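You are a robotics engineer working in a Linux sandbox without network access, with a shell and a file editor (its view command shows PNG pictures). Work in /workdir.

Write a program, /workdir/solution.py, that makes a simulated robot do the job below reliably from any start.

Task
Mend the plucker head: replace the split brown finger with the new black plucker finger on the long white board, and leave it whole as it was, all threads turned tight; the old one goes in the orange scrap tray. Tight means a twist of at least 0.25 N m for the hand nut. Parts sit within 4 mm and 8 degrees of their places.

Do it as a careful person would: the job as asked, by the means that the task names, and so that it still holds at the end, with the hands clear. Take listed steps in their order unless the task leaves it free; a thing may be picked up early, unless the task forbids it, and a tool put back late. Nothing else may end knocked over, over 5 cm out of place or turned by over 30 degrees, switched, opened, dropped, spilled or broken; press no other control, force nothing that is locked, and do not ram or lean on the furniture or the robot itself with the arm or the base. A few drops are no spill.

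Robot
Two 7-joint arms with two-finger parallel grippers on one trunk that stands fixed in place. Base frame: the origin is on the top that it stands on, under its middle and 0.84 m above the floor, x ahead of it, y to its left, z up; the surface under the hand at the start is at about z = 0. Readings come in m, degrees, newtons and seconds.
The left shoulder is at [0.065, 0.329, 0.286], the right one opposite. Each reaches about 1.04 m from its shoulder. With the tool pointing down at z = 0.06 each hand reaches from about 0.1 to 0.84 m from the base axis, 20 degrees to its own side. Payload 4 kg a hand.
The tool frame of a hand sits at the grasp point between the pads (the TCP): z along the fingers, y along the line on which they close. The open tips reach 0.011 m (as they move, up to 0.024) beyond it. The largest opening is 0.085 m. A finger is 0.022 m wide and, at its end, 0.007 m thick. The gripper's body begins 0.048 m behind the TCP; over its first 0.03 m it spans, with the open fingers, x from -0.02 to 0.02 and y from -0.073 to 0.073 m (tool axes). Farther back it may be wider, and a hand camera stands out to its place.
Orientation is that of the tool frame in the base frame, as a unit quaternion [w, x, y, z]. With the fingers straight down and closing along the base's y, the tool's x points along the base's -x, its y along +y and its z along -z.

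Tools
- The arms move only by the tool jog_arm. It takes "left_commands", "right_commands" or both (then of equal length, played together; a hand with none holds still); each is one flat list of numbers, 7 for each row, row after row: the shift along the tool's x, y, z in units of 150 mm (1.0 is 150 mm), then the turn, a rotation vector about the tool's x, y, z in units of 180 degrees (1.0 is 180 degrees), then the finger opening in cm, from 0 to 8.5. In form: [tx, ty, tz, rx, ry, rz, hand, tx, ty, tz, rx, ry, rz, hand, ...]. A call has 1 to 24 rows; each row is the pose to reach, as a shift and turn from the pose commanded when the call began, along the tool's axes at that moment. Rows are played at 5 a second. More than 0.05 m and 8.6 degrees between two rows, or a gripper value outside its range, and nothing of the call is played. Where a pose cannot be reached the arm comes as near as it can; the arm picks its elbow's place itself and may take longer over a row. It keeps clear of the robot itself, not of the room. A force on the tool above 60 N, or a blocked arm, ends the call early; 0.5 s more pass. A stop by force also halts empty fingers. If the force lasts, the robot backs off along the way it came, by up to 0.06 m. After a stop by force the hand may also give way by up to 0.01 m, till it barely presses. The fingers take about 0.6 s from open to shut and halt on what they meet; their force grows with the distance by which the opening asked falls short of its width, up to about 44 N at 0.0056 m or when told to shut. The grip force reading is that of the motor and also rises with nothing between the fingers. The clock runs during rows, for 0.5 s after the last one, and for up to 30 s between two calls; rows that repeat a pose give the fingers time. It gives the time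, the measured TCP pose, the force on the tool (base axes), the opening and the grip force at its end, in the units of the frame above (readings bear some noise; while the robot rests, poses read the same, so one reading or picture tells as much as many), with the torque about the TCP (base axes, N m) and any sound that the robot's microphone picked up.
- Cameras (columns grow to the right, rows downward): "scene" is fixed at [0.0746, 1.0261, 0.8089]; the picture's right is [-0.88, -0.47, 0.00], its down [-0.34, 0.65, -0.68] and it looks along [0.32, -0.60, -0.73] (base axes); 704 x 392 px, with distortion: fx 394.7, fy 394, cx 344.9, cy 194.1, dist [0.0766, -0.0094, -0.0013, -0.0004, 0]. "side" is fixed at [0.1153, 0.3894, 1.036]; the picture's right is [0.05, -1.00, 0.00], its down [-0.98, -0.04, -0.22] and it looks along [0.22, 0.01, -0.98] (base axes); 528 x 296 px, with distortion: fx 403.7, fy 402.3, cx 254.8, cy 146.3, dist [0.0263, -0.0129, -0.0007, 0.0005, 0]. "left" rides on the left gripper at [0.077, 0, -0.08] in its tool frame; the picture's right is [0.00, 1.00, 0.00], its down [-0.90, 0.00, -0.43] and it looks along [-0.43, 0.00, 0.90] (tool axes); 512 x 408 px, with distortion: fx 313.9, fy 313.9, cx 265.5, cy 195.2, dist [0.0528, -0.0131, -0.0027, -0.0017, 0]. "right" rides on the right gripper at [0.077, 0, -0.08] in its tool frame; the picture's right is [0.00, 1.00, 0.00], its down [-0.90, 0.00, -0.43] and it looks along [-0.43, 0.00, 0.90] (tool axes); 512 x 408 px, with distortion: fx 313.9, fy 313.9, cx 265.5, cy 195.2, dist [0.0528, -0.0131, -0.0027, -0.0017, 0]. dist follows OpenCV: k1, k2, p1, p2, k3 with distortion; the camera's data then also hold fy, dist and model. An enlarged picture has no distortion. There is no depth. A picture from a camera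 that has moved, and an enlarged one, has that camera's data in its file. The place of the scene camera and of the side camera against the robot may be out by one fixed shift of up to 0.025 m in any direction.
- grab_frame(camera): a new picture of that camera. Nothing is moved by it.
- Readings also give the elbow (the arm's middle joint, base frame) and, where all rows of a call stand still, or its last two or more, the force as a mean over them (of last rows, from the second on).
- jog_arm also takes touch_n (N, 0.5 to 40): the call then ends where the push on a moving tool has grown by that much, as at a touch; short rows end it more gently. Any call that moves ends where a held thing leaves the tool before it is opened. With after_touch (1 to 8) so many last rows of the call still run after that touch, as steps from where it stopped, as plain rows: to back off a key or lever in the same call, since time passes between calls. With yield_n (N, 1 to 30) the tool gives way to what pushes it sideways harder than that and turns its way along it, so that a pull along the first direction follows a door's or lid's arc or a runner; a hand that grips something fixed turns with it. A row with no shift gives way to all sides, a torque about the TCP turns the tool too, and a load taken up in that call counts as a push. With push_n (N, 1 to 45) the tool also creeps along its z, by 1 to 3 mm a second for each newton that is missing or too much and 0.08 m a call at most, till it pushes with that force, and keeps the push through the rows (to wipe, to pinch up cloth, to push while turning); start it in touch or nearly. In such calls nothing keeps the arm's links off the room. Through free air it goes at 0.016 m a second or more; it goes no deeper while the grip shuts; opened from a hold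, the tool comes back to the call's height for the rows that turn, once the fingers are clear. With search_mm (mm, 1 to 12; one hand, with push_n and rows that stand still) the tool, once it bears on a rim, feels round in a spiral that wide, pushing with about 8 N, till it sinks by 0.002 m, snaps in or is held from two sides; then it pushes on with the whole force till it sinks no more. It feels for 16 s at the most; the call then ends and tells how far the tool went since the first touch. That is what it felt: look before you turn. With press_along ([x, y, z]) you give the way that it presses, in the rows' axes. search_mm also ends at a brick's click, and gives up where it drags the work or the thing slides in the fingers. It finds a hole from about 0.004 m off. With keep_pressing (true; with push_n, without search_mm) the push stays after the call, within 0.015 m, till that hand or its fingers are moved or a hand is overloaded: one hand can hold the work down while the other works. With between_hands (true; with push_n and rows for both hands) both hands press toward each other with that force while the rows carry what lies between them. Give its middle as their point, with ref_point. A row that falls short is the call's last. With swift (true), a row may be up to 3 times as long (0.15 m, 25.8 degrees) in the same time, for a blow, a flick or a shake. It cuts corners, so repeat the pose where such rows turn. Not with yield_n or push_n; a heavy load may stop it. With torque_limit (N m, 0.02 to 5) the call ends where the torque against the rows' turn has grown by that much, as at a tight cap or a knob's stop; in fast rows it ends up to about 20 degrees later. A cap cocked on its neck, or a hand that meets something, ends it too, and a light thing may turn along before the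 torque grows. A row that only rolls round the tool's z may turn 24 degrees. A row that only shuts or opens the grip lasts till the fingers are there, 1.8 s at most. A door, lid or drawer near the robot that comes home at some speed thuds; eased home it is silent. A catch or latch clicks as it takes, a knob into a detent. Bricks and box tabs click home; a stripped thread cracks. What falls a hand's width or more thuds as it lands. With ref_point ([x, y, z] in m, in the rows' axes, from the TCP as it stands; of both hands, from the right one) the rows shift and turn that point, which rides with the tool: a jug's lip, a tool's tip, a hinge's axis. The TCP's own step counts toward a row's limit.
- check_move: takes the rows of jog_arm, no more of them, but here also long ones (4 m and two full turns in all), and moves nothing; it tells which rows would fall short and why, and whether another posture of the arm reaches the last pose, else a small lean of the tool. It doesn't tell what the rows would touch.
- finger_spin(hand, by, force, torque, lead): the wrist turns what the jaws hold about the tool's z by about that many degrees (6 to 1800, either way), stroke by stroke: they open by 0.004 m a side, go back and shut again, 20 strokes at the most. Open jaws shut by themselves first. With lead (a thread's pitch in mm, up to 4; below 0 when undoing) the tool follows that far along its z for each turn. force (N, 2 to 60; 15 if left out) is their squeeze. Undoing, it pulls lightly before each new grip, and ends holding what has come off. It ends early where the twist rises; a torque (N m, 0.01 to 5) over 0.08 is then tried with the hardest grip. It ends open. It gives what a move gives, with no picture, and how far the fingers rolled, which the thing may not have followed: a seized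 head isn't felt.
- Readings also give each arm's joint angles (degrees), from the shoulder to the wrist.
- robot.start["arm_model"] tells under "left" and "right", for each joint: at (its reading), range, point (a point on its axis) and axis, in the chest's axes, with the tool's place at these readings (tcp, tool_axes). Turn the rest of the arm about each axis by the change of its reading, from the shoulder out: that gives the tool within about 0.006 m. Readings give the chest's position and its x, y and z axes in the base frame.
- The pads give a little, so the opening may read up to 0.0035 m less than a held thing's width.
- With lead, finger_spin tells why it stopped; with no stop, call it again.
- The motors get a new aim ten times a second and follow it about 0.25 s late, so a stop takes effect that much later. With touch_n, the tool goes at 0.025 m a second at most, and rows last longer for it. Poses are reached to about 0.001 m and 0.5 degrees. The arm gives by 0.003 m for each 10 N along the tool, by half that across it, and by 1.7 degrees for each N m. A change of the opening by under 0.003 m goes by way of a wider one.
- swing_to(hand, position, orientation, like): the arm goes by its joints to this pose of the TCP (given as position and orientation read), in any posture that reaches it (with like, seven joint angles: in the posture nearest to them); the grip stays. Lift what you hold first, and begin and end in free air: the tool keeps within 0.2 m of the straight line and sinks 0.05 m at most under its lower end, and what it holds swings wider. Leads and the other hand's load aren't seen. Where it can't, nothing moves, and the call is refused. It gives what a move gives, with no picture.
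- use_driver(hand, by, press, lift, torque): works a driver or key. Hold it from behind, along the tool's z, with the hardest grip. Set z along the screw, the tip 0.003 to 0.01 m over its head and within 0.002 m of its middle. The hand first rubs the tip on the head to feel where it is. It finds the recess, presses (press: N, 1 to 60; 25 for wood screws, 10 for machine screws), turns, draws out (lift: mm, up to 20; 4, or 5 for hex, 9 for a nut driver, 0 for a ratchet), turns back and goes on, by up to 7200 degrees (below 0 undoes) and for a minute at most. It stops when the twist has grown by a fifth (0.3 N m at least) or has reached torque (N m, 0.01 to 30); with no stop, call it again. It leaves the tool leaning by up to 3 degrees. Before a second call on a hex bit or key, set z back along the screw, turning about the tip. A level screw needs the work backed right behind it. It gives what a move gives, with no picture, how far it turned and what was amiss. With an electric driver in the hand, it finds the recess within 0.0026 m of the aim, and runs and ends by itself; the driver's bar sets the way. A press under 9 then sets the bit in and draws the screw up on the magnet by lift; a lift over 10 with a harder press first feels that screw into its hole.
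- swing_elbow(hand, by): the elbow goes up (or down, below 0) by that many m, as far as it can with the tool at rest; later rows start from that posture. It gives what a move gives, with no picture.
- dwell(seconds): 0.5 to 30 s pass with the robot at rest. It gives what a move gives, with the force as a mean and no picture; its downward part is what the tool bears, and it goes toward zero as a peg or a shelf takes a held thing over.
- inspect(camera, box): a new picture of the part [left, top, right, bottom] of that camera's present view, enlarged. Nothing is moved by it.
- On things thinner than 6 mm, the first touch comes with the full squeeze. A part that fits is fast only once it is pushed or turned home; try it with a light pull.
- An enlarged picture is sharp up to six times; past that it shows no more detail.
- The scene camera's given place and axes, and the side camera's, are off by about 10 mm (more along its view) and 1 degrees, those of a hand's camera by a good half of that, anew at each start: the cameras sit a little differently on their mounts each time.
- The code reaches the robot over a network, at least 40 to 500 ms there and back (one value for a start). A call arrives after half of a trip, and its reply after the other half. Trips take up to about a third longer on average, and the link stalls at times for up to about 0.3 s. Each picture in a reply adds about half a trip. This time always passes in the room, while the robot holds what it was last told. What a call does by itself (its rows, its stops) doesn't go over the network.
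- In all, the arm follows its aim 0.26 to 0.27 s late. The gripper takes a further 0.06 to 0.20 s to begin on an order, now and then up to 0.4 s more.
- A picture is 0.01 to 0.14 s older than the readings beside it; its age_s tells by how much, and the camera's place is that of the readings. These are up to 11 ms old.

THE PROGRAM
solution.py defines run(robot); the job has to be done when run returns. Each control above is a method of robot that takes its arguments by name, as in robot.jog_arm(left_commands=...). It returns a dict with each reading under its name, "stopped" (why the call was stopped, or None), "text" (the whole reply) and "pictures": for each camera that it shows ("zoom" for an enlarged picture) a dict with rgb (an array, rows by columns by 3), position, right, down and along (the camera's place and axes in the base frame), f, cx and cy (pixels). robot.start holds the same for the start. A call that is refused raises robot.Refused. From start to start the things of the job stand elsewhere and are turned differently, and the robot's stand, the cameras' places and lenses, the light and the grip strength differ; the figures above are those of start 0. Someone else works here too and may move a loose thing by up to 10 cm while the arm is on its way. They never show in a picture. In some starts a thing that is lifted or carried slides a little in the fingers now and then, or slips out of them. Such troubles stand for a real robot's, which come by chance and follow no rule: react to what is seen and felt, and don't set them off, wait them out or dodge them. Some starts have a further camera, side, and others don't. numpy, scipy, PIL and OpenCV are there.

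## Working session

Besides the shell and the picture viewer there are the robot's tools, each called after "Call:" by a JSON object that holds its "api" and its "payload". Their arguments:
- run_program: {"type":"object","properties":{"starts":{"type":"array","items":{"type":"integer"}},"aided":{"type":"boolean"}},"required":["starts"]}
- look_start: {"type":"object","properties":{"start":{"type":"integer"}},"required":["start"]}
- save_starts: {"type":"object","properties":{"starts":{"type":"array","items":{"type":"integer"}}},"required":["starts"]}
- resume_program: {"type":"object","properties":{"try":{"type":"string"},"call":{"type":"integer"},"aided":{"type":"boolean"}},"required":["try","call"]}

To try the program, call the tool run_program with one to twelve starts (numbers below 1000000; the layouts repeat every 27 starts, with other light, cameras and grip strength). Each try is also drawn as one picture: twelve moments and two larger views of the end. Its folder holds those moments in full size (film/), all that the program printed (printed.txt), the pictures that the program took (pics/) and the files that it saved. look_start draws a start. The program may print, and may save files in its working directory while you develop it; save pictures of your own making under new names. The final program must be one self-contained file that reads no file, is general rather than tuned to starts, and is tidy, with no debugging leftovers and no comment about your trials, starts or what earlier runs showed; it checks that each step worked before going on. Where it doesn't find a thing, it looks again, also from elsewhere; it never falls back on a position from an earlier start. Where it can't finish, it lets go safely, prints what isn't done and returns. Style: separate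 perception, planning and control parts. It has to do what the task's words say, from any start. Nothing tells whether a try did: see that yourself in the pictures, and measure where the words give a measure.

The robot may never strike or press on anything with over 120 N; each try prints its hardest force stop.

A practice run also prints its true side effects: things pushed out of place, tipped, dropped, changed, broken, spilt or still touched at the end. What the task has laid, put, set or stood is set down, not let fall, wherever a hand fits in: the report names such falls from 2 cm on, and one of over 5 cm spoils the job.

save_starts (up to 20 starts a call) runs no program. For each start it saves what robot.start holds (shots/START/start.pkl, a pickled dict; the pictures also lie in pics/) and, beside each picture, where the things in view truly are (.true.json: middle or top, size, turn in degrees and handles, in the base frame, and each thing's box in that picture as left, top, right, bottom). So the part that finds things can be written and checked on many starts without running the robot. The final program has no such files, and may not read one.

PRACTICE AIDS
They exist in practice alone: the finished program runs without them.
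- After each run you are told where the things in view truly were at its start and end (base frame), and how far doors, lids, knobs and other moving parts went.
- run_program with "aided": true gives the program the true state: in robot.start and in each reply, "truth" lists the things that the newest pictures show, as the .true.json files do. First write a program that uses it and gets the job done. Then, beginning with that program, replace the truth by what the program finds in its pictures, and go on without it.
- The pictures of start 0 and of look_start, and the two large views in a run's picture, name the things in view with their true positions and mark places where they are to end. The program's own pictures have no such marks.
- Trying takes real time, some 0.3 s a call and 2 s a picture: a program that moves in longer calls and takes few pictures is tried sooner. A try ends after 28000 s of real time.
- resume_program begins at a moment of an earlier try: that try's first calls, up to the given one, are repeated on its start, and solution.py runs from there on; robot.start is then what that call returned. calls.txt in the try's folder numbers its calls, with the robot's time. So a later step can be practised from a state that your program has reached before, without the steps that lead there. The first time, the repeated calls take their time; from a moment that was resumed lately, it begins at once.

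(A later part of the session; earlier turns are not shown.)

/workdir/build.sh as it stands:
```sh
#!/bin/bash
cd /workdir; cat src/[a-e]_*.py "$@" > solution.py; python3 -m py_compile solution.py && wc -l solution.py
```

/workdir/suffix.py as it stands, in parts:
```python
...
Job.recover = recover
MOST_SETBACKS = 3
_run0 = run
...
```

```bash
cd /workdir; cat src/e_job.py
```

```text
# ======================================================================================
# The job: look, choose a step, do it, and look again
# ======================================================================================

MOST_STEPS = 30
MOST_REPEATS = 4    # of one and the same setback


class Job:
    def __init__(self, robot):
        self.robot, self.arm, self.bench = robot, Arm(robot, "left"), Bench()
        self.camera = Camera(robot.start["pictures"]["left"], self.arm.tool)
        self.planner = Planner(self.arm.model, self.bench)
        self.grip = None        # pose of the held part in the tool frame
        self.last_seen = {}     # where to look first for a part whose pose is not known

    # ---- Getting about

    def go(self, way):
        if way.ready:
            self.get_ready(way.ready)
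        for waypoint in way.waypoints:
            if not alike(waypoint, self.arm.stance, 0.004, 2):
                self.arm.move(waypoint)
                self.arm.make_sure_of(waypoint, 0.012)

    def travel(self, stances):
        """Go through free air to the first of the stances that can be reached, or clear above it."""
        arm = self.arm
        way = self.planner.way(arm.posture, stances, Body(max(arm.width, arm.opening), arm.load, self.grip))
        if way:
            self.go(way)
        return way is not None

    def get_ready(self, posture=None):
        """Rise, draw back from the shelves and unwind the arm."""
        arm = self.arm
        posture = posture or arm.model.ready()
        if arm.tool.p[2] < 0.135:
            arm.move(raised(arm.stance, 0.14 - arm.tool.p[2]))
        back, up = np.clip([arm.model.wrist(arm.tool)[0] - 0.31, 0.22 - arm.tool.p[2]], 0, [0.06, 0.1])
        if back + up > 0.015:
            arm.move(raised(arm.stance, up) - [back, 0, 0, 0, 0, 0])
        if np.abs(arm.joints - posture.joints).max() > 5:
            arm.swing(pose_of(posture.stance), posture.joints)

    def park_idle_arm(self):
        """Draw the right hand back to its own side."""
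        idle = Arm(self.robot, "right")
        idle.move(np.r_[0.30, min(idle.tool.p[1], -0.3), max(idle.tool.p[2], 0.33), idle.stance[3:]])

    # ---- Looking

    def look(self):
        return View(self.camera, self.arm.picture(), self.arm.tool, self.arm.width)

    def look_at(self, target, distance, angles):
        """Views of the target, one for each (turn, leans, aside) that the arm can reach."""
        if self.arm.opening < WIDE_OPEN:
            self.arm.grip(WIDE_OPEN)
        return [self.look() for angle in angles
                if self.travel(self.planner.viewpoints(self.camera.mount, target, distance, *angle))]

    def look_closely(self, target, distance):
        """Two views of the target from its two sides."""
        return self.look_at(target, distance, [(0, (8, 20, 32, 44, -8, -20), aside) for aside in (-0.25, 0.25)])

    def look_round(self, target):
        """Views of the target from all the sides that the arm can get to."""
        return self.look_at(target, 0.25, [(-80, (-12, 0), 0), (-40, (15,), 0), (0, (0, 10), 0),
                                           (40, (15,), 0), (80, (-12, 0), 0)])

    def look_over_bench(self, wide=False):
        """Views along the board; wide ones take in the counter before and behind it."""
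        self.get_ready()
        targets = [(0.38, y) for y in (0.12, 0.33, 0.54, 0.75)]
        if wide:
            targets = [(0.5, y) for y in (0.05, 0.3, 0.55, 0.8)] + [(0.24, y) for y in (0.8, 0.55, 0.3, 0.05)]
        return [view for x, y in targets for view in self.look_at(
            np.array([x, y, 0]), 0.36, [(-0.6 * self.arm.model.outwards([x, y, 0]), (24, 10, 36, 0), 0)])]

    def shows(self, views, part):
        """Whether the views still show the part where it is thought to be."""
        sights = [Sight(view, part.colour, self.bench.things(but=[part])) for view in views]
        return match(part, self.bench.parts[part], sights) > FAIR_MATCH

    def find_head(self):
        """Find the whole head and its split finger, and fit the camera's mount on the way."""
        for wide in (False, True):
            views = self.look_over_bench(wide)
            head = find_whole_head(views, self.bench.level)
            if head is not None:
                break
        else:
            raise Setback("the plucker head is not in sight")
        close = self.look_round(head + PLATE.seat * UP)
        head = calibrate(self.camera, views + close, head)
        hub = find_hub(close, self.bench, Pose(head), covered=True)
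        odd = hub and odd_sockets(close, hub, covered=True)
        if not odd:
            raise Setback("the split finger is not in sight")
        self.bench.hub = hub.spun(45 * odd[0])
        self.bench.parts.update({part: self.bench.seat(part) for part in (OLD, PLATE, NUT)})
        return views

    def check_head(self):
        """Look at the head again: where it stands, what is on it, and which socket lacks a black finger."""
        bench = self.bench
        on_head = [part for part in (PLATE, NUT, OLD, NEW) if bench.lies_on(part, HUB)]
        covered = bench.fitted(PLATE)
        self.get_ready()
        for distance in (0.25, 0.38, 0.25):
            views = self.look_closely(bench.hub.p + 0.05 * UP, distance)
            hub = find_hub(views, bench, bench.hub, covered)
            if hub:
                shift, moved = hub @ bench.hub.inverse(), level_distance(hub.p, bench.hub.p)
                bench.hub = hub
                bench.parts.update({part: shift @ bench.parts[part] for part in on_head})
                if distance < 0.3 and moved < 0.02:
                    break
        if hub is None:
            raise Setback("the head is not where it was")
        odd = odd_sockets(views, hub, covered)
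        if odd and 0 not in odd and (covered or not bench.lies_on(NUT, HUB)):
            bench.hub = hub.spun(45 * odd[0])
            bench.parts.update({part: bench.seat(part) for part in on_head if part is OLD})
        for part in on_head:
            hidden = covered and part in (OLD, NEW) and bench.fitted(part)
            if not hidden and not self.spot(part, views, bench.parts[part]):
                self.forget(part)
            if bench.fitted(part):
                bench.parts[part] = bench.seat(part)

    def forget(self, part):
        if part in self.bench.parts:
            self.last_seen[part] = self.bench.parts.pop(part)

    def spot(self, part, views, expected):
        """Note the part's pose if the views show it; returns that pose."""
        found = find_part(part, views, self.bench, expected)
        if found:
            self.bench.parts[part] = nut_way_up(found[0], views) if part is NUT else found[0]
            return self.bench.parts[part]
        return None

    def guesses(self, part, views):
        """Poses where the part may be: where it was last, then from ever wider looks."""
        if part in self.last_seen:
            yield self.last_seen[part]
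        yield from find_part(part, views or self.look_over_bench(), self.bench)[:3]
        self.get_ready()
        yield from find_part(part, self.look_round(self.bench.hub.p + 0.05 * UP), self.bench)[:2]
        yield from find_part(part, self.look_over_bench(wide=True), self.bench)[:3]

    def locate(self, part, views=None):
        """Find a part's exact pose from close by."""
        self.forget(part)
        for guess in self.guesses(part, views):
            for _ in range(2):
                close = self.look_closely(guess.p, 0.2 + 0.6 * part.radius)
                pose = self.spot(part, close, guess) if len(close) > 1 else None
                if pose is None:
                    break
                if level_distance(pose.p, guess.p) < 0.04:
                    return
                self.forget(part)
                guess = pose
        if part is OLD and self.bench.within_tray(self.last_seen[OLD]):
            self.bench.parts[OLD] = self.last_seen[OLD]    # laid there by touch, and hard to make out on orange
            return
        raise Setback(f"the {part.name} is not to be found")

    def take_stock(self):
        """Bring all that is known up to date."""
        bench = self.bench
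        first = bench.hub is None
        views = self.find_head() if first else self.look_over_bench()
        bench.room = measure_room(views, bench.level)
        bench.tray = find_tray(views, bench) or bench.tray or find_tray(self.look_over_bench(wide=True), bench)
        if bench.tray is None:
            raise Setback("the scrap tray is not in sight")
        for part in list(bench.parts):
            if not bench.lies_on(part, HUB) and not self.shows(views, part):
                self.forget(part)
        if PLATE not in bench.parts:
            self.locate(PLATE, views)
        if not first and (bench.fitted(PLATE) or not bench.lies_on(PLATE, HUB)):
            self.check_head()
        for part in (PLATE, NUT, NEW, OLD):
            if part not in bench.parts:
                self.locate(part, views)

    # ---- Handling

    def look_at_grip(self):
        """See whether the held part has slid between the pads."""
        self.grip = check_grip(self.arm.load, self.grip, self.look(), self.bench) or self.grip

    def grasp(self, part, way):
        """Come down over the part, make sure that it is still there, and shut the jaws on it."""
        arm, pose, stance = self.arm, self.bench.parts[part], way.end.stance
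        arm.grip(part.width + JAW_GAP)
        self.go(way)
        arm.line_up(stance)
        if not self.shows([self.look()], part):
            raise Setback(f"the {part.name} is not where it was")
        self.planner.missed.append(stance)
        if not arm.feel(stance[2], 3):
            arm.settle(stance)
        elif arm.tool.p[2] < stance[2] + 0.004:
            arm.settle(raised(stance, arm.tool.p[2] + 0.0015 - stance[2]))
        else:
            raise Setback(f"the hand met something on its way down to the {part.name}")
        self.forget(part)
        arm.grip(0)
        if abs(arm.width - part.width) > 0.006:
            raise Setback(f"the jaws did not close on the {part.name} as they should")
        self.planner.missed.pop()
        self.grip = arm.tool.inverse() @ pose
        self.grip.p[1] = 0
        arm.load = part

    def lift(self, slowly):
        """Raise the held part clear of everything, feeling for a snag on the first stretch."""
        if self.arm.feel(self.arm.tool.p[2] + slowly, 10):
            part = self.arm.load
            self.arm.let_go()
            raise Setback(f"the {part.name} is stuck")
        self.travel([self.arm.stance])
        self.look_at_grip()

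    def bring(self, goals):
        """Carry the held part till it is clear above the first goal that can be reached; returns the stance there."""
        for arrived in (False, True):
            way = self.planner.placing(self.arm.posture, self.arm.load, self.grip, goals)
            if way is None:
                raise Setback(f"there is no way to set the {self.arm.load.name} down")
            self.go(way)
            if not arrived:
                self.look_at_grip()
        self.arm.line_up(way.end.stance)
        return way.end.stance

    def release(self):
        """Let go of the held part and get clear of it. Off the head, it is to be looked at anew."""
        part = self.arm.load
        self.bench.parts[part] = self.arm.tool @ self.grip
        self.arm.let_go()
        self.travel([self.arm.stance])
        if not self.bench.lies_on(part, HUB):
            self.forget(part)

    def set_down(self, goals):
        """Lower the held part till it touches, and let go of it."""
        stance = self.bring(goals)
        if not self.arm.feel(stance[2] - 0.025, 3) or self.arm.tool.p[2] > stance[2] + 0.015:
            raise Setback(f"the {self.arm.load.name} did not come to rest")
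        self.release()

    def insert(self, depth):
        """Slide the held part down towards its seat till only `depth` is left of the way."""
        arm, part = self.arm, self.arm.load
        for _ in range(3):
            stance = self.bring([self.bench.seat(part)])
            if not arm.feel(stance[2] + part.entry + 0.005, 4):
                arm.line_up(stance)
                met = arm.feel(stance[2] + depth - 0.008, 4)
                if met and arm.tool.p[2] > stance[2] + depth + 0.004:
                    arm.feel_for_hole()
                if met and arm.tool.p[2] < stance[2] + depth + 0.005:
                    return
            self.lift(max(stance[2] + part.entry - arm.tool.p[2], 0) + 0.004)
        raise Setback(f"the {part.name} does not go in")

    def seat_held_part(self):
        """Put the held part where the job wants it."""
        part = self.arm.load
        if part is OLD:
            self.set_down(self.planner.places(OLD))
        elif part is NUT:
            self.insert(THREAD_LENGTH)
            self.arm.start_thread()
            self.tighten_nut()
        else:
            self.insert(0)
            self.release()

    def tighten_nut(self):
        self.arm.tighten()
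        self.bench.tight = True
        self.bench.parts[NUT] = self.bench.seat(NUT)
        self.travel([self.arm.stance])

    def move_part(self, part, where):
        """Take a part to where it should go, or else to a rest from which the next hold will get it there."""
        bench, planner = self.bench, self.planner
        on_stud, on_head = part is NUT and bench.fitted(NUT, above=0.02), bench.lies_on(part, HUB)
        choices = [(planner.places, {NUT: 0, OLD: 180}.get(part, 35))] if where is IN_PLACE else []
        for goals_of, slant in choices + [(planner.upright_rests, 60), (planner.lying_rests, 180)]:
            way = planner.grasping(self.arm.posture, part, goals_of(part), 0 if on_stud else slant)
            if way:
                break
        else:
            planner.missed.clear()
            if part is NUT and bench.fitted(PLATE) and not on_stud:
                return self.move_part(PLATE, ASIDE)
            raise Setback(f"there is no way to take hold of the {part.name}")
        self.grasp(part, way)
        if on_stud:
            was_tight, bench.tight = bench.tight, False
            if where is IN_PLACE and not was_tight and self.arm.held_fast():
                return self.tighten_nut()
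            self.arm.unscrew((bench.seat(NUT) @ self.grip.inverse()).p[2])
        self.lift(part.entry if on_head else 0.008)
        if goals_of == planner.places:
            self.seat_held_part()
        else:
            self.set_down(goals_of(part))

    # ---- The whole

    def recover(self):
        """After a setback: set down what is still held, and get the hand clear."""
        part = self.arm.load
        if part:
            try:
                self.lift(0.008)
                self.set_down(self.planner.upright_rests(part) + self.planner.lying_rests(part))
            except Setback:
                if self.arm.load:
                    self.arm.feel(self.bench.level, 3)
                    self.release()
        else:
            self.arm.let_go()
        self.get_ready()

    def undone(self):
        """What the job still lacks."""
        bench = self.bench
        if bench.hub is None or bench.tray is None:
            return ["the head and the tray are not both found"]
        return [text for done, text in ((bench.in_tray(OLD), "the split finger is not in the tray"),
                                        (bench.fitted(NEW), "the new finger is not fitted"),
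                                        (bench.fitted(PLATE), "the plate is not on"),
                                        (bench.fitted(NUT) and bench.tight, "the nut is not tight")) if not done]

    def run(self):
        self.park_idle_arm()
        setbacks, trouble = Counter(), False
        for _ in range(MOST_STEPS):
            try:
                if trouble:
                    self.recover()
                self.take_stock()
                trouble, step = False, next_step(self.bench)
                if step is None:
                    break
                part, where = step
                print(f"Putting the {part.name} {where}.")
                if not self.bench.lies_on(part, HUB):
                    self.locate(part)
                self.move_part(part, where)
            except Setback as setback:
                print(f"Setback: {setback}.")
                trouble = True
                setbacks[str(setback)] += 1
                if setbacks[str(setback)] == MOST_REPEATS:
                    break
        try:
            self.recover()
        except Setback as setback:
            print(f"The hand could not be drawn clear: {setback}.")
        lacking = self.undone()
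        print("Not done: " + "; ".join(lacking) + "." if lacking else "The plucker head is mended.")


def run(robot):
    Job(robot).run()
```

```bash
cd /workdir; sed -i 's/^MOST_SETBACKS = 3/MOST_SETBACKS = 5/' suffix.py; ./build.sh suffix.py; ls runs | tail -20
```

```text
1552 solution.py
013_start15
015_start0
015_start1
015_start11
015_start19
015_start25
015_start7
016_start0
016_start1
016_start11
016_start19
016_start25
016_start7
fake
fake_1
fake_2
fake_3
fake_4
fake_5
fake_6
```

Call:
{"api": "run_program", "payload": {"starts": [27,28,32,34,38,41,44,45,46,49,52,53], "aided": true}}

```text
start 27: the program ran to its end; ended at 767 s after 262 calls; force stops 0; side effects: none; picture: runs/017_start27/film.png
truly, at the start (base frame, m): black plucker finger middle [0.396, 0.267, 0.064], turned -90.0 degrees; black plucker finger middle [0.433, 0.304, 0.064], turned -90.0 degrees; black plucker finger middle [0.433, 0.356, 0.064], turned -90.0 degrees; black plucker finger middle [0.396, 0.393, 0.064], turned -90.0 degrees; black plucker finger middle [0.344, 0.393, 0.064], turned -90.0 degrees; black plucker finger middle [0.299, 0.186, 0.049], turned -97.0 degrees; black plucker finger middle [0.307, 0.304, 0.064], turned -90.0 degrees; black plucker finger middle [0.344, 0.267, 0.064], turned -90.0 degrees; finger plate middle [0.37, 0.33, 0.069], turned -90.0 degrees; hand nut middle [0.37, 0.33, 0.1], turned -90.0 degrees; split brown finger middle [0.307, 0.356, 0.064], turned -90.0 degrees; plucker scrap top [0.34, 0.77, 0.018], turned -90.0 degrees; spray bottle trigger middle [0.613, 0.07, 0.225], turned to -0.0 degrees (shut 0.0, open 20.0); measuring jug middle [0.51, -0.07, 0.073], turned -90.0 degrees; lid middle [0.66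, -0.1, 0.228], turned -90.0 degrees; spice jar middle [0.58, 0.27, 0.54], turned -90.0 degrees
truly, at the end (base frame, m): black plucker finger middle [0.396, 0.267, 0.064], turned -90.0 degrees; black plucker finger middle [0.433, 0.304, 0.064], turned -90.0 degrees; black plucker finger middle [0.433, 0.356, 0.064], turned -90.0 degrees; black plucker finger middle [0.396, 0.393, 0.064], turned -90.0 degrees; black plucker finger middle [0.344, 0.393, 0.064], turned -90.0 degrees; black plucker finger middle [0.299, 0.186, 0.049], turned -97.0 degrees; black plucker finger middle [0.307, 0.304, 0.064], turned -90.0 degrees; black plucker finger middle [0.344, 0.267, 0.064], turned -90.0 degrees; finger plate middle [0.37, 0.33, 0.069], turned -90.0 degrees; hand nut middle [0.37, 0.33, 0.109], turned -41.0 degrees; split brown finger middle [0.307, 0.356, 0.064], turned -90.0 degrees; plucker scrap top [0.34, 0.77, 0.018], turned -90.0 degrees; plucker hub middle [0.37, 0.33, 0.061], turned -90.0 degrees; long white board middle [0.33, 0.47, 0.014], turned -90.0 degrees; plucker head leaflet middle [0.606, 0.407, 0.133], turned -91.0 degrees; steel pan middle [0.32, -0.27, 0.05], turned -90.0 degrees
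truly, parts that move: spray bottle trigger turns from 0 (shut) to 20 (open) degrees: -0 at the start, -0 to -0 on the way, -0 at the end
Putting the hand nut aside.
Setback: the hand nut slipped out of the jaws.
Setback: the finger plate is not to be found.
Setback: the finger plate is not to be found.
Setback: the finger plate is not to be found.
Setback: the finger plate is not to be found.
Not done: the split finger is not in the tray; the new finger is not fitted; the plate is not on; the nut is not tight.

start 28: the program ran to its end; ended at 825 s after 290 calls; force stops 0; side effects: none; picture: runs/017_start28/film.png
truly, at the start (base frame, m): black plucker finger middle [0.396, 0.267, 0.064], turned -90.0 degrees; black plucker finger middle [0.433, 0.304, 0.064], turned -90.0 degrees; black plucker finger middle [0.433, 0.356, 0.064], turned -90.0 degrees; black plucker finger middle [0.396, 0.393, 0.064], turned -90.0 degrees; black plucker finger middle [0.344, 0.393, 0.064], turned -90.0 degrees; black plucker finger middle [0.477, 0.182, 0.049], turned 72.0 degrees; black plucker finger middle [0.307, 0.304, 0.064], turned -90.0 degrees; black plucker finger middle [0.344, 0.267, 0.064], turned -90.0 degrees; finger plate middle [0.37, 0.33, 0.069], turned -90.0 degrees; hand nut middle [0.37, 0.33, 0.1], turned -90.0 degrees; split brown finger middle [0.307, 0.356, 0.064], turned -90.0 degrees; plucker scrap top [0.34, 0.77, 0.018], turned -90.0 degrees; food box middle [0.58, 0.0, 0.52], turned -90.0 degrees; spray bottle trigger middle [0.613, 0.07, 0.225], turned to -0.0 degrees (shut 0.0, open 20.0); lid middle [0.58, 0.0, 0.549], turned -90.0 degrees; spice jar middle [0.58, 0.37, 0.54], turned -90.0 degrees
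truly, at the end (base frame, m): black plucker finger middle [0.396, 0.267, 0.063], turned -90.0 degrees; black plucker finger middle [0.433, 0.304, 0.063], turned -90.0 degrees; black plucker finger middle [0.433, 0.356, 0.063], turned -90.0 degrees; black plucker finger middle [0.396, 0.393, 0.063], turned -90.0 degrees; black plucker finger middle [0.344, 0.393, 0.063], turned -90.0 degrees; black plucker finger middle [0.307, 0.356, 0.063], turned 170.0 degrees; black plucker finger middle [0.307, 0.304, 0.063], turned -90.0 degrees; black plucker finger middle [0.344, 0.267, 0.063], turned -90.0 degrees; finger plate middle [0.37, 0.33, 0.069], turned -90.0 degrees; hand nut middle [0.37, 0.33, 0.1], turned 50.0 degrees; split brown finger middle [0.33, 0.757, 0.029], turned -61.0 degrees; plucker scrap top [0.34, 0.77, 0.018], turned -90.0 degrees; plucker hub middle [0.37, 0.33, 0.061], turned -90.0 degrees; long white board middle [0.33, 0.47, 0.014], turned -90.0 degrees; plucker head leaflet middle [0.607, 0.433, 0.133], turned -91.0 degrees; steel pan middle [0.32, -0.27, 0.05], turned -90.0 degrees
truly, parts that move: spray bottle trigger turns from 0 (shut) to 20 (open) degrees: -0 at the start, -0 to -0 on the way, -0 at the end
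Putting the hand nut aside.
Setback: swing_to was refused: it found no way there; nothing moved.
Putting the finger plate aside.
Putting the split finger in its place.
Putting the new finger in its place.
Putting the finger plate in its place.
Putting the hand nut in its place.
The plucker head is mended.

start 32: the program ran to its end; ended at 829 s after 292 calls; force stops 0; side effects: none; picture: runs/017_start32/film.png
truly, at the start (base frame, m): black plucker finger middle [0.396, 0.267, 0.064], turned -90.0 degrees; black plucker finger middle [0.433, 0.304, 0.064], turned -90.0 degrees; black plucker finger middle [0.433, 0.356, 0.064], turned -90.0 degrees; black plucker finger middle [0.396, 0.393, 0.064], turned -90.0 degrees; black plucker finger middle [0.344, 0.393, 0.064], turned -90.0 degrees; black plucker finger middle [0.429, 0.091, 0.049], turned -129.0 degrees; black plucker finger middle [0.307, 0.304, 0.064], turned -90.0 degrees; black plucker finger middle [0.344, 0.267, 0.064], turned -90.0 degrees; finger plate middle [0.37, 0.33, 0.069], turned -90.0 degrees; hand nut middle [0.37, 0.33, 0.1], turned -90.0 degrees; split brown finger middle [0.307, 0.356, 0.064], turned -90.0 degrees; plucker scrap top [0.34, 0.77, 0.018], turned -90.0 degrees; spray bottle trigger middle [0.613, 0.07, 0.225], turned to -0.0 degrees (shut 0.0, open 20.0); measuring jug middle [0.51, -0.07, 0.073], turned -90.0 degrees; spice jar middle [0.58, 0.37, 0.54], turned -90.0 degrees; tomato middle [0.36, -0.19, 0.03], turned 40.0 degrees
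truly, at the end (base frame, m): black plucker finger middle [0.396, 0.267, 0.063], turned -90.0 degrees; black plucker finger middle [0.433, 0.304, 0.063], turned -90.0 degrees; black plucker finger middle [0.433, 0.356, 0.063], turned -90.0 degrees; black plucker finger middle [0.396, 0.393, 0.063], turned -90.0 degrees; black plucker finger middle [0.344, 0.393, 0.063], turned -90.0 degrees; black plucker finger middle [0.308, 0.357, 0.063], turned 47.0 degrees; black plucker finger middle [0.307, 0.304, 0.063], turned -90.0 degrees; black plucker finger middle [0.344, 0.267, 0.063], turned -90.0 degrees; finger plate middle [0.37, 0.33, 0.069], turned -90.0 degrees; hand nut middle [0.37, 0.33, 0.1], turned 32.0 degrees; split brown finger middle [0.33, 0.764, 0.029], turned -60.0 degrees; plucker scrap top [0.341, 0.771, 0.018], turned -90.0 degrees; plucker hub middle [0.37, 0.33, 0.061], turned -90.0 degrees; long white board middle [0.33, 0.47, 0.014], turned -90.0 degrees; steel pan middle [0.32, -0.27, 0.05], turned -90.0 degrees; plucker head leaflet middle [0.6, 0.417, 0.133], turned -90.0 degrees
truly, parts that move: spray bottle trigger turns from 0 (shut) to 20 (open) degrees: -0 at the start, -0 to -0 on the way, -0 at the end
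Putting the hand nut aside.
Setback: swing_to was refused: it found no way there; nothing moved.
Putting the finger plate aside.
Putting the split finger in its place.
Putting the new finger in its place.
Putting the finger plate in its place.
Putting the hand nut in its place.
The plucker head is mended.

start 34: the program ran to its end; ended at 886 s after 283 calls; force stops 0; side effects: none; picture: runs/017_start34/film.png
truly, at the start (base frame, m): black plucker finger middle [0.396, 0.267, 0.064], turned -90.0 degrees; black plucker finger middle [0.433, 0.304, 0.064], turned -90.0 degrees; black plucker finger middle [0.433, 0.356, 0.064], turned -90.0 degrees; black plucker finger middle [0.396, 0.393, 0.064], turned -90.0 degrees; black plucker finger middle [0.344, 0.393, 0.064], turned -90.0 degrees; black plucker finger middle [0.229, 0.341, 0.049], turned -92.0 degrees; black plucker finger middle [0.307, 0.304, 0.064], turned -90.0 degrees; black plucker finger middle [0.344, 0.267, 0.064], turned -90.0 degrees; finger plate middle [0.37, 0.33, 0.069], turned -90.0 degrees; hand nut middle [0.37, 0.33, 0.1], turned -90.0 degrees; split brown finger middle [0.307, 0.356, 0.064], turned -90.0 degrees; plucker scrap top [0.34, 0.77, 0.018], turned -90.0 degrees; measuring jug middle [0.51, -0.07, 0.073], turned -90.0 degrees; spray bottle middle [0.65, 0.07, 0.135], turned 0.0 degrees; tomato middle [0.36, -0.19, 0.03], turned 40.0 degrees; plucker hub middle [0.37, 0.33, 0.061], turned -90.0 degrees
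truly, at the end (base frame, m): black plucker finger middle [0.395, 0.267, 0.063], turned -90.0 degrees; black plucker finger middle [0.433, 0.303, 0.063], turned -91.0 degrees; black plucker finger middle [0.433, 0.356, 0.063], turned -90.0 degrees; black plucker finger middle [0.397, 0.393, 0.063], turned -90.0 degrees; black plucker finger middle [0.344, 0.393, 0.063], turned -90.0 degrees; black plucker finger middle [0.307, 0.356, 0.063], turned -39.0 degrees; black plucker finger middle [0.307, 0.304, 0.063], turned -90.0 degrees; black plucker finger middle [0.343, 0.267, 0.063], turned -90.0 degrees; finger plate middle [0.37, 0.33, 0.069], turned -92.0 degrees; hand nut middle [0.37, 0.33, 0.1], turned 28.0 degrees; split brown finger middle [0.328, 0.763, 0.029], turned -59.0 degrees; plucker scrap top [0.34, 0.771, 0.018], turned -90.0 degrees; plucker hub middle [0.37, 0.33, 0.061], turned -90.0 degrees; long white board middle [0.33, 0.47, 0.014], turned -90.0 degrees; steel pan middle [0.32, -0.27, 0.05], turned -90.0 degrees; tomato middle [0.27, -0.27, 0.029], turned 80.0 degrees
Putting the hand nut aside.
Putting the finger plate aside.
Putting the split finger in its place.
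Putting the new finger in its place.
Putting the finger plate in its place.
Putting the hand nut in its place.
The plucker head is mended.

start 38: the program ran to its end; ended at 1344 s after 468 calls; force stops 0; side effects: none; picture: runs/017_start38/film.png
truly, at the start (base frame, m): black plucker finger middle [0.396, 0.267, 0.064], turned -90.0 degrees; black plucker finger middle [0.433, 0.304, 0.064], turned -90.0 degrees; black plucker finger middle [0.433, 0.356, 0.064], turned -90.0 degrees; black plucker finger middle [0.396, 0.393, 0.064], turned -90.0 degrees; black plucker finger middle [0.344, 0.393, 0.064], turned -90.0 degrees; black plucker finger middle [0.537, 0.167, 0.01], turned -99.0 degrees; black plucker finger middle [0.307, 0.304, 0.064], turned -90.0 degrees; black plucker finger middle [0.344, 0.267, 0.064], turned -90.0 degrees; finger plate middle [0.37, 0.33, 0.069], turned -90.0 degrees; hand nut middle [0.37, 0.33, 0.1], turned -90.0 degrees; split brown finger middle [0.307, 0.356, 0.064], turned -90.0 degrees; plucker scrap top [0.34, 0.77, 0.018], turned -90.0 degrees; spray bottle trigger middle [0.613, 0.07, 0.225], turned to -0.0 degrees (shut 0.0, open 20.0); spice jar middle [0.58, 0.37, 0.54], turned -90.0 degrees; measuring jug middle [0.51, -0.07, 0.073], turned -90.0 degrees; spice jar middle [0.58, 0.27, 0.54], turned -90.0 degrees
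truly, at the end (base frame, m): black plucker finger middle [0.396, 0.267, 0.063], turned -90.0 degrees; black plucker finger middle [0.433, 0.303, 0.064], turned -90.0 degrees; black plucker finger middle [0.433, 0.355, 0.063], turned -90.0 degrees; black plucker finger middle [0.397, 0.393, 0.063], turned -90.0 degrees; black plucker finger middle [0.345, 0.393, 0.063], turned -89.0 degrees; black plucker finger middle [0.307, 0.356, 0.063], turned 19.0 degrees; black plucker finger middle [0.307, 0.304, 0.063], turned -89.0 degrees; black plucker finger middle [0.343, 0.267, 0.064], turned -90.0 degrees; finger plate middle [0.37, 0.33, 0.069], turned -92.0 degrees; hand nut middle [0.37, 0.33, 0.1], turned 60.0 degrees; split brown finger middle [0.33, 0.763, 0.029], turned -60.0 degrees; plucker scrap top [0.341, 0.771, 0.018], turned -90.0 degrees; plucker hub middle [0.37, 0.33, 0.061], turned -90.0 degrees; long white board middle [0.33, 0.47, 0.014], turned -90.0 degrees; steel pan middle [0.32, -0.27, 0.05], turned -90.0 degrees; tomato middle [0.27, -0.27, 0.029], turned 80.0 degrees
truly, parts that move: spray bottle trigger turns from 0 (shut) to 20 (open) degrees: -0 at the start, -0 to -0 on the way, -0 at the end
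Putting the hand nut aside.
Putting the finger plate aside.
Setback: the finger plate slipped out of the jaws.
Putting the finger plate aside.
Putting the split finger in its place.
Putting the new finger in its place.
Setback: swing_to was refused: it found no way there; nothing moved.
Putting the new finger in its place.
Putting the new finger in its place.
Setback: the arm fell short.
Putting the new finger in its place.
Putting the new finger in its place.
Putting the finger plate in its place.
Putting the hand nut in its place.
The plucker head is mended.

start 41: the program ran to its end; ended at 885 s after 303 calls; force stops 0; side effects: none; picture: runs/017_start41/film.png
truly, at the start (base frame, m): black plucker finger middle [0.396, 0.267, 0.064], turned -90.0 degrees; black plucker finger middle [0.433, 0.304, 0.064], turned -90.0 degrees; black plucker finger middle [0.433, 0.356, 0.064], turned -90.0 degrees; black plucker finger middle [0.396, 0.393, 0.064], turned -90.0 degrees; black plucker finger middle [0.344, 0.393, 0.064], turned -90.0 degrees; black plucker finger middle [0.451, 0.205, 0.049], turned -117.0 degrees; black plucker finger middle [0.307, 0.304, 0.064], turned -90.0 degrees; black plucker finger middle [0.344, 0.267, 0.064], turned -90.0 degrees; finger plate middle [0.37, 0.33, 0.069], turned -90.0 degrees; hand nut middle [0.37, 0.33, 0.1], turned -90.0 degrees; split brown finger middle [0.307, 0.356, 0.064], turned -90.0 degrees; plucker scrap top [0.34, 0.77, 0.018], turned -90.0 degrees; spray bottle trigger middle [0.613, 0.07, 0.225], turned to -0.0 degrees (shut 0.0, open 20.0); long white board middle [0.33, 0.47, 0.014], turned -90.0 degrees; plucker hub middle [0.37, 0.33, 0.061], turned -90.0 degrees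; spice jar middle [0.58, 0.27, 0.54], turned -90.0 degrees
truly, at the end (base frame, m): black plucker finger middle [0.396, 0.267, 0.063], turned -90.0 degrees; black plucker finger middle [0.432, 0.304, 0.063], turned -90.0 degrees; black plucker finger middle [0.433, 0.356, 0.063], turned -90.0 degrees; black plucker finger middle [0.396, 0.393, 0.063], turned -90.0 degrees; black plucker finger middle [0.344, 0.393, 0.063], turned -90.0 degrees; black plucker finger middle [0.307, 0.356, 0.063], turned 101.0 degrees; black plucker finger middle [0.307, 0.304, 0.063], turned -90.0 degrees; black plucker finger middle [0.344, 0.267, 0.063], turned -90.0 degrees; finger plate middle [0.37, 0.33, 0.069], turned -91.0 degrees; hand nut middle [0.37, 0.33, 0.1], turned -122.0 degrees; split brown finger middle [0.328, 0.765, 0.029], turned -60.0 degrees; plucker scrap top [0.341, 0.771, 0.018], turned -90.0 degrees; plucker hub middle [0.37, 0.33, 0.061], turned -90.0 degrees; long white board middle [0.33, 0.47, 0.014], turned -90.0 degrees; plucker head leaflet middle [0.605, 0.42, 0.133], turned -90.0 degrees; steel pan middle [0.32, -0.27, 0.05], turned -90.0 degrees
truly, parts that move: spray bottle trigger turns from 0 (shut) to 20 (open) degrees: -0 at the start, -0 to -0 on the way, -0 at the end
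Putting the hand nut aside.
Putting the finger plate aside.
Putting the split finger in its place.
Putting the new finger in its place.
Putting the finger plate in its place.
Putting the hand nut in its place.
The plucker head is mended.

start 44: the program ran to its end; ended at 771 s after 314 calls; force stops 0; side effects: none; picture: runs/017_start44/film.png
truly, at the start (base frame, m): black plucker finger middle [0.396, 0.267, 0.064], turned -90.0 degrees; black plucker finger middle [0.433, 0.304, 0.064], turned -90.0 degrees; black plucker finger middle [0.433, 0.356, 0.064], turned -90.0 degrees; black plucker finger middle [0.396, 0.393, 0.064], turned -90.0 degrees; black plucker finger middle [0.344, 0.393, 0.064], turned -90.0 degrees; black plucker finger middle [0.455, 0.112, 0.049], turned -154.0 degrees; black plucker finger middle [0.307, 0.304, 0.064], turned -90.0 degrees; black plucker finger middle [0.344, 0.267, 0.064], turned -90.0 degrees; finger plate middle [0.37, 0.33, 0.069], turned -90.0 degrees; hand nut middle [0.37, 0.33, 0.1], turned -90.0 degrees; split brown finger middle [0.307, 0.356, 0.064], turned -90.0 degrees; plucker scrap top [0.34, 0.77, 0.018], turned -90.0 degrees; spray bottle trigger middle [0.613, 0.07, 0.225], turned to -0.0 degrees (shut 0.0, open 20.0); measuring jug middle [0.51, -0.07, 0.073], turned -90.0 degrees; spice jar middle [0.58, 0.37, 0.54], turned -90.0 degrees; plucker hub middle [0.37, 0.33, 0.061], turned -90.0 degrees
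truly, at the end (base frame, m): black plucker finger middle [0.396, 0.267, 0.064], turned -90.0 degrees; black plucker finger middle [0.433, 0.304, 0.064], turned -90.0 degrees; black plucker finger middle [0.433, 0.356, 0.064], turned -90.0 degrees; black plucker finger middle [0.396, 0.393, 0.064], turned -90.0 degrees; black plucker finger middle [0.344, 0.393, 0.064], turned -90.0 degrees; black plucker finger middle [0.308, 0.356, 0.064], turned 62.0 degrees; black plucker finger middle [0.307, 0.304, 0.064], turned -90.0 degrees; black plucker finger middle [0.344, 0.267, 0.064], turned -90.0 degrees; finger plate middle [0.274, 0.523, 0.034], turned -90.0 degrees; hand nut middle [0.289, 0.181, 0.025], turned 41.0 degrees; split brown finger middle [0.341, 0.772, 0.029], turned -36.0 degrees; plucker scrap top [0.34, 0.77, 0.018], turned -90.0 degrees; long white board middle [0.33, 0.47, 0.014], turned -90.0 degrees; orange scrap tray middle [0.34, 0.77, 0.032], turned -90.0 degrees; steel pan middle [0.32, -0.27, 0.05], turned -90.0 degrees; tomato middle [0.27, -0.27, 0.029], turned 80.0 degrees
truly, parts that move: spray bottle trigger turns from 0 (shut) to 20 (open) degrees: -0 at the start, -0 to -0 on the way, -0 at the end
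Putting the hand nut aside.
Setback: swing_to was refused: it found no way there; nothing moved.
Putting the finger plate aside.
Putting the split finger in its place.
Setback: the split finger slipped out of the jaws.
Putting the split finger in its place.
Putting the new finger in its place.
Putting the finger plate in its place.
Setback: there is no way to take hold of the finger plate.
Putting the finger plate in its place.
Setback: there is no way to take hold of the finger plate.
Putting the finger plate in its place.
Setback: there is no way to take hold of the finger plate.
Putting the finger plate in its place.
Setback: there is no way to take hold of the finger plate.
ENOUGH

start 45: the program ran to its end; ended at 954 s after 366 calls; force stops 0; side effects: none; picture: runs/017_start45/film.png
truly, at the start (base frame, m): black plucker finger middle [0.396, 0.267, 0.064], turned -90.0 degrees; black plucker finger middle [0.433, 0.304, 0.064], turned -90.0 degrees; black plucker finger middle [0.433, 0.356, 0.064], turned -90.0 degrees; black plucker finger middle [0.396, 0.393, 0.064], turned -90.0 degrees; black plucker finger middle [0.344, 0.393, 0.064], turned -90.0 degrees; black plucker finger middle [0.538, 0.183, 0.011], turned -159.0 degrees; black plucker finger middle [0.307, 0.304, 0.064], turned -90.0 degrees; black plucker finger middle [0.344, 0.267, 0.064], turned -90.0 degrees; finger plate middle [0.37, 0.33, 0.069], turned -90.0 degrees; hand nut middle [0.37, 0.33, 0.1], turned -90.0 degrees; split brown finger middle [0.307, 0.356, 0.064], turned -90.0 degrees; plucker scrap top [0.34, 0.77, 0.018], turned -90.0 degrees; spray bottle trigger middle [0.613, 0.07, 0.225], turned to -0.0 degrees (shut 0.0, open 20.0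); food box middle [0.58, 0.0, 0.52], turned -90.0 degrees; measuring jug middle [0.51, -0.07, 0.073], turned -90.0 degrees; spice jar middle [0.58, 0.37, 0.54], turned -90.0 degrees
truly, at the end (base frame, m): black plucker finger middle [0.396, 0.267, 0.063], turned -90.0 degrees; black plucker finger middle [0.433, 0.304, 0.063], turned -90.0 degrees; black plucker finger middle [0.433, 0.356, 0.063], turned -90.0 degrees; black plucker finger middle [0.396, 0.393, 0.063], turned -90.0 degrees; black plucker finger middle [0.344, 0.393, 0.063], turned -90.0 degrees; black plucker finger middle [0.307, 0.356, 0.063], turned 85.0 degrees; black plucker finger middle [0.307, 0.304, 0.063], turned -90.0 degrees; black plucker finger middle [0.344, 0.267, 0.063], turned -90.0 degrees; finger plate middle [0.37, 0.33, 0.069], turned -90.0 degrees; hand nut middle [0.37, 0.33, 0.1], turned 43.0 degrees; split brown finger middle [0.331, 0.757, 0.028], turned -60.0 degrees; plucker scrap top [0.34, 0.77, 0.018], turned -90.0 degrees; plucker hub middle [0.37, 0.33, 0.061], turned -90.0 degrees; long white board middle [0.33, 0.47, 0.014], turned -90.0 degrees; steel pan middle [0.32, -0.27, 0.05], turned -90.0 degrees; tomato middle [0.27, -0.27, 0.029], turned 80.0 degrees
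truly, parts that move: spray bottle trigger turns from 0 (shut) to 20 (open) degrees: -0 at the start, -0 to -0 on the way, -0 at the end
Putting the hand nut aside.
Setback: swing_to was refused: it found no way there; nothing moved.
Putting the finger plate aside.
Putting the split finger in its place.
Putting the new finger in its place.
Putting the new finger in its place.
Putting the new finger in its place.
Putting the finger plate in its place.
Putting the hand nut in its place.
The plucker head is mended.

start 46: the program ran to its end; ended at 834 s after 282 calls; force stops 0; side effects: none; picture: runs/017_start46/film.png
truly, at the start (base frame, m): black plucker finger middle [0.396, 0.267, 0.064], turned -90.0 degrees; black plucker finger middle [0.433, 0.304, 0.064], turned -90.0 degrees; black plucker finger middle [0.433, 0.356, 0.064], turned -90.0 degrees; black plucker finger middle [0.396, 0.393, 0.064], turned -90.0 degrees; black plucker finger middle [0.344, 0.393, 0.064], turned -90.0 degrees; black plucker finger middle [0.417, 0.468, 0.049], turned -129.0 degrees; black plucker finger middle [0.307, 0.304, 0.064], turned -90.0 degrees; black plucker finger middle [0.344, 0.267, 0.064], turned -90.0 degrees; finger plate middle [0.37, 0.33, 0.069], turned -90.0 degrees; hand nut middle [0.37, 0.33, 0.1], turned -90.0 degrees; split brown finger middle [0.307, 0.356, 0.064], turned -90.0 degrees; plucker scrap top [0.34, 0.77, 0.018], turned -90.0 degrees; spray bottle trigger middle [0.613, 0.07, 0.225], turned to -0.0 degrees (shut 0.0, open 20.0); measuring jug middle [0.51, -0.07, 0.073], turned -90.0 degrees; spice jar middle [0.58, 0.37, 0.54], turned -90.0 degrees; spice jar middle [0.58, 0.27, 0.54], turned -90.0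 degrees
truly, at the end (base frame, m): black plucker finger middle [0.396, 0.268, 0.063], turned -90.0 degrees; black plucker finger middle [0.433, 0.304, 0.064], turned -90.0 degrees; black plucker finger middle [0.433, 0.357, 0.063], turned -90.0 degrees; black plucker finger middle [0.396, 0.393, 0.063], turned -90.0 degrees; black plucker finger middle [0.344, 0.393, 0.063], turned -90.0 degrees; black plucker finger middle [0.307, 0.357, 0.063], turned 132.0 degrees; black plucker finger middle [0.307, 0.304, 0.063], turned -90.0 degrees; black plucker finger middle [0.344, 0.268, 0.063], turned -90.0 degrees; finger plate middle [0.37, 0.331, 0.069], turned -90.0 degrees; hand nut middle [0.37, 0.33, 0.1], turned 52.0 degrees; split brown finger middle [0.33, 0.763, 0.029], turned -60.0 degrees; plucker scrap top [0.341, 0.771, 0.018], turned -90.0 degrees; plucker hub middle [0.37, 0.33, 0.061], turned -90.0 degrees; long white board middle [0.33, 0.47, 0.014], turned -90.0 degrees; steel pan middle [0.32, -0.27, 0.05], turned -90.0 degrees; tomato middle [0.27, -0.27, 0.029], turned 80.0 degrees
truly, parts that move: spray bottle trigger turns from 0 (shut) to 20 (open) degrees: -0 at the start, -0 to -0 on the way, -0 at the end
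Putting the hand nut aside.
Putting the finger plate aside.
Putting the split finger in its place.
Putting the new finger in its place.
Putting the finger plate in its place.
Putting the hand nut in its place.
The plucker head is mended.

start 49: the program ran to its end; ended at 186 s after 110 calls; force stops 0; side effects: none; picture: runs/017_start49/film.png
truly, at the start (base frame, m): black plucker finger middle [0.396, 0.267, 0.064], turned -90.0 degrees; black plucker finger middle [0.433, 0.304, 0.064], turned -90.0 degrees; black plucker finger middle [0.433, 0.356, 0.064], turned -90.0 degrees; black plucker finger middle [0.396, 0.393, 0.064], turned -90.0 degrees; black plucker finger middle [0.344, 0.393, 0.064], turned -90.0 degrees; black plucker finger middle [0.218, 0.397, 0.049], turned -52.0 degrees; black plucker finger middle [0.307, 0.304, 0.064], turned -90.0 degrees; black plucker finger middle [0.344, 0.267, 0.064], turned -90.0 degrees; finger plate middle [0.37, 0.33, 0.069], turned -90.0 degrees; hand nut middle [0.37, 0.33, 0.1], turned -90.0 degrees; split brown finger middle [0.307, 0.356, 0.064], turned -90.0 degrees; plucker scrap top [0.34, 0.77, 0.018], turned -90.0 degrees; spray bottle trigger middle [0.613, 0.07, 0.225], turned to -0.0 degrees (shut 0.0, open 20.0); measuring jug middle [0.51, -0.07, 0.073], turned -90.0 degrees; lid middle [0.66, -0.1, 0.228], turned -90.0 degrees; long white board middle [0.33, 0.47, 0.014], turned -90.0 degrees
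truly, at the end (base frame, m): black plucker finger middle [0.396, 0.267, 0.064], turned -90.0 degrees; black plucker finger middle [0.433, 0.304, 0.064], turned -90.0 degrees; black plucker finger middle [0.433, 0.356, 0.064], turned -90.0 degrees; black plucker finger middle [0.396, 0.393, 0.064], turned -90.0 degrees; black plucker finger middle [0.344, 0.393, 0.064], turned -90.0 degrees; black plucker finger middle [0.218, 0.397, 0.049], turned -52.0 degrees; black plucker finger middle [0.307, 0.304, 0.064], turned -90.0 degrees; black plucker finger middle [0.344, 0.267, 0.064], turned -90.0 degrees; finger plate middle [0.37, 0.33, 0.069], turned -90.0 degrees; hand nut middle [0.37, 0.33, 0.1], turned -90.0 degrees; split brown finger middle [0.307, 0.356, 0.064], turned -90.0 degrees; plucker scrap top [0.34, 0.77, 0.018], turned -90.0 degrees; plucker hub middle [0.37, 0.33, 0.061], turned -90.0 degrees; long white board middle [0.33, 0.47, 0.014], turned -90.0 degrees; plucker head leaflet middle [0.606, 0.398, 0.133], turned -91.0 degrees; steel pan middle [0.32, -0.27, 0.05], turned -90.0 degrees
truly, parts that move: spray bottle trigger turns from 0 (shut) to 20 (open) degrees: -0 at the start, -0 to -0 on the way, -0 at the end
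Setback: the arm fell short.
Setback: the arm fell short.
Setback: the arm fell short.
Setback: the arm fell short.
Not done: the head and the tray are not both found.

start 52: the program ran to its end; ended at 875 s after 280 calls; force stops 0; side effects: none; picture: runs/017_start52/film.png
truly, at the start (base frame, m): black plucker finger middle [0.396, 0.267, 0.064], turned -90.0 degrees; black plucker finger middle [0.433, 0.304, 0.064], turned -90.0 degrees; black plucker finger middle [0.433, 0.356, 0.064], turned -90.0 degrees; black plucker finger middle [0.396, 0.393, 0.064], turned -90.0 degrees; black plucker finger middle [0.344, 0.393, 0.064], turned -90.0 degrees; black plucker finger middle [0.219, 0.318, 0.049], turned -135.0 degrees; black plucker finger middle [0.307, 0.304, 0.064], turned -90.0 degrees; black plucker finger middle [0.344, 0.267, 0.064], turned -90.0 degrees; finger plate middle [0.37, 0.33, 0.069], turned -90.0 degrees; hand nut middle [0.37, 0.33, 0.1], turned -90.0 degrees; split brown finger middle [0.307, 0.356, 0.064], turned -90.0 degrees; plucker scrap top [0.34, 0.77, 0.018], turned -90.0 degrees; spray bottle trigger middle [0.613, 0.07, 0.225], turned to -0.0 degrees (shut 0.0, open 20.0); measuring jug middle [0.51, -0.07, 0.073], turned -90.0 degrees; spice jar middle [0.58, 0.37, 0.54], turned -90.0 degrees; spray bottle middle [0.65, 0.07, 0.135], turned 0.0 degrees
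truly, at the end (base frame, m): black plucker finger middle [0.396, 0.267, 0.063], turned -90.0 degrees; black plucker finger middle [0.433, 0.303, 0.063], turned -90.0 degrees; black plucker finger middle [0.433, 0.356, 0.063], turned -90.0 degrees; black plucker finger middle [0.397, 0.392, 0.063], turned -89.0 degrees; black plucker finger middle [0.344, 0.393, 0.063], turned -90.0 degrees; black plucker finger middle [0.308, 0.357, 0.063], turned -78.0 degrees; black plucker finger middle [0.307, 0.305, 0.063], turned -90.0 degrees; black plucker finger middle [0.344, 0.268, 0.063], turned -90.0 degrees; finger plate middle [0.371, 0.329, 0.069], turned -91.0 degrees; hand nut middle [0.37, 0.33, 0.1], turned 45.0 degrees; split brown finger middle [0.327, 0.763, 0.029], turned -61.0 degrees; plucker scrap top [0.341, 0.771, 0.018], turned -90.0 degrees; plucker hub middle [0.37, 0.33, 0.061], turned -90.0 degrees; long white board middle [0.33, 0.47, 0.014], turned -90.0 degrees; steel pan middle [0.32, -0.27, 0.05], turned -90.0 degrees; tomato middle [0.27, -0.27, 0.029], turned 80.0 degrees
truly, parts that move: spray bottle trigger turns from 0 (shut) to 20 (open) degrees: -0 at the start, -0 to -0 on the way, -0 at the end
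Putting the hand nut aside.
Putting the finger plate aside.
Putting the split finger in its place.
Putting the new finger in its place.
Putting the finger plate in its place.
Putting the hand nut in its place.
The plucker head is mended.

start 53: the program ran to its end; ended at 1507 s after 681 calls; force stops 0; side effects: none; picture: runs/017_start53/film.png
truly, at the start (base frame, m): black plucker finger middle [0.396, 0.267, 0.064], turned -90.0 degrees; black plucker finger middle [0.433, 0.304, 0.064], turned -90.0 degrees; black plucker finger middle [0.433, 0.356, 0.064], turned -90.0 degrees; black plucker finger middle [0.396, 0.393, 0.064], turned -90.0 degrees; black plucker finger middle [0.344, 0.393, 0.064], turned -90.0 degrees; black plucker finger middle [0.273, 0.454, 0.049], turned 174.0 degrees; black plucker finger middle [0.307, 0.304, 0.064], turned -90.0 degrees; black plucker finger middle [0.344, 0.267, 0.064], turned -90.0 degrees; finger plate middle [0.37, 0.33, 0.069], turned -90.0 degrees; hand nut middle [0.37, 0.33, 0.1], turned -90.0 degrees; split brown finger middle [0.307, 0.356, 0.064], turned -90.0 degrees; plucker scrap top [0.34, 0.77, 0.018], turned -90.0 degrees; spray bottle trigger middle [0.613, 0.07, 0.225], turned to -0.0 degrees (shut 0.0, open 20.0); food box middle [0.58, 0.0, 0.52], turned -90.0 degrees; measuring jug middle [0.51, -0.07, 0.073], turned -90.0 degrees; spice jar middle [0.58, 0.37, 0.54], turned -90.0 degrees
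truly, at the end (base frame, m): black plucker finger middle [0.396, 0.267, 0.063], turned -89.0 degrees; black plucker finger middle [0.433, 0.304, 0.063], turned -91.0 degrees; black plucker finger middle [0.433, 0.356, 0.063], turned -89.0 degrees; black plucker finger middle [0.396, 0.393, 0.063], turned -91.0 degrees; black plucker finger middle [0.344, 0.393, 0.063], turned -89.0 degrees; black plucker finger middle [0.307, 0.357, 0.063], turned 146.0 degrees; black plucker finger middle [0.307, 0.304, 0.063], turned -89.0 degrees; black plucker finger middle [0.343, 0.267, 0.063], turned -90.0 degrees; finger plate middle [0.37, 0.33, 0.069], turned -91.0 degrees; hand nut middle [0.37, 0.33, 0.1], turned 154.0 degrees; split brown finger middle [0.329, 0.763, 0.028], turned -60.0 degrees; plucker scrap top [0.341, 0.771, 0.018], turned -90.0 degrees; plucker hub middle [0.37, 0.33, 0.061], turned -90.0 degrees; long white board middle [0.33, 0.47, 0.014], turned -90.0 degrees; plucker head leaflet middle [0.604, 0.421, 0.133], turned -90.0 degrees; steel pan middle [0.32, -0.27, 0.05], turned -90.0 degrees
truly, parts that move: spray bottle trigger turns from 0 (shut) to 20 (open) degrees: -0 at the start, -0 to -0 on the way, -0 at the end
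Putting the hand nut aside.
Setback: swing_to was refused: it found no way there; nothing moved.
Putting the finger plate aside.
Putting the split finger in its place.
Putting the new finger in its place.
Putting the hand nut aside.
Setback: there is no way to set the hand nut down.
Putting the finger plate in its place.
Putting the hand nut in its place.
Putting the hand nut in its place.
Setback: the arm fell short.
Putting the hand nut in its place.
Putting the finger plate in its place.
Putting the hand nut in its place.
Setback: the arm fell short.
Putting the hand nut in its place.
Putting the hand nut in its place.
Setback: there is no way to set the hand nut down.
Putting the hand nut in its place.
Putting the hand nut in its place.
ENOUGH
```

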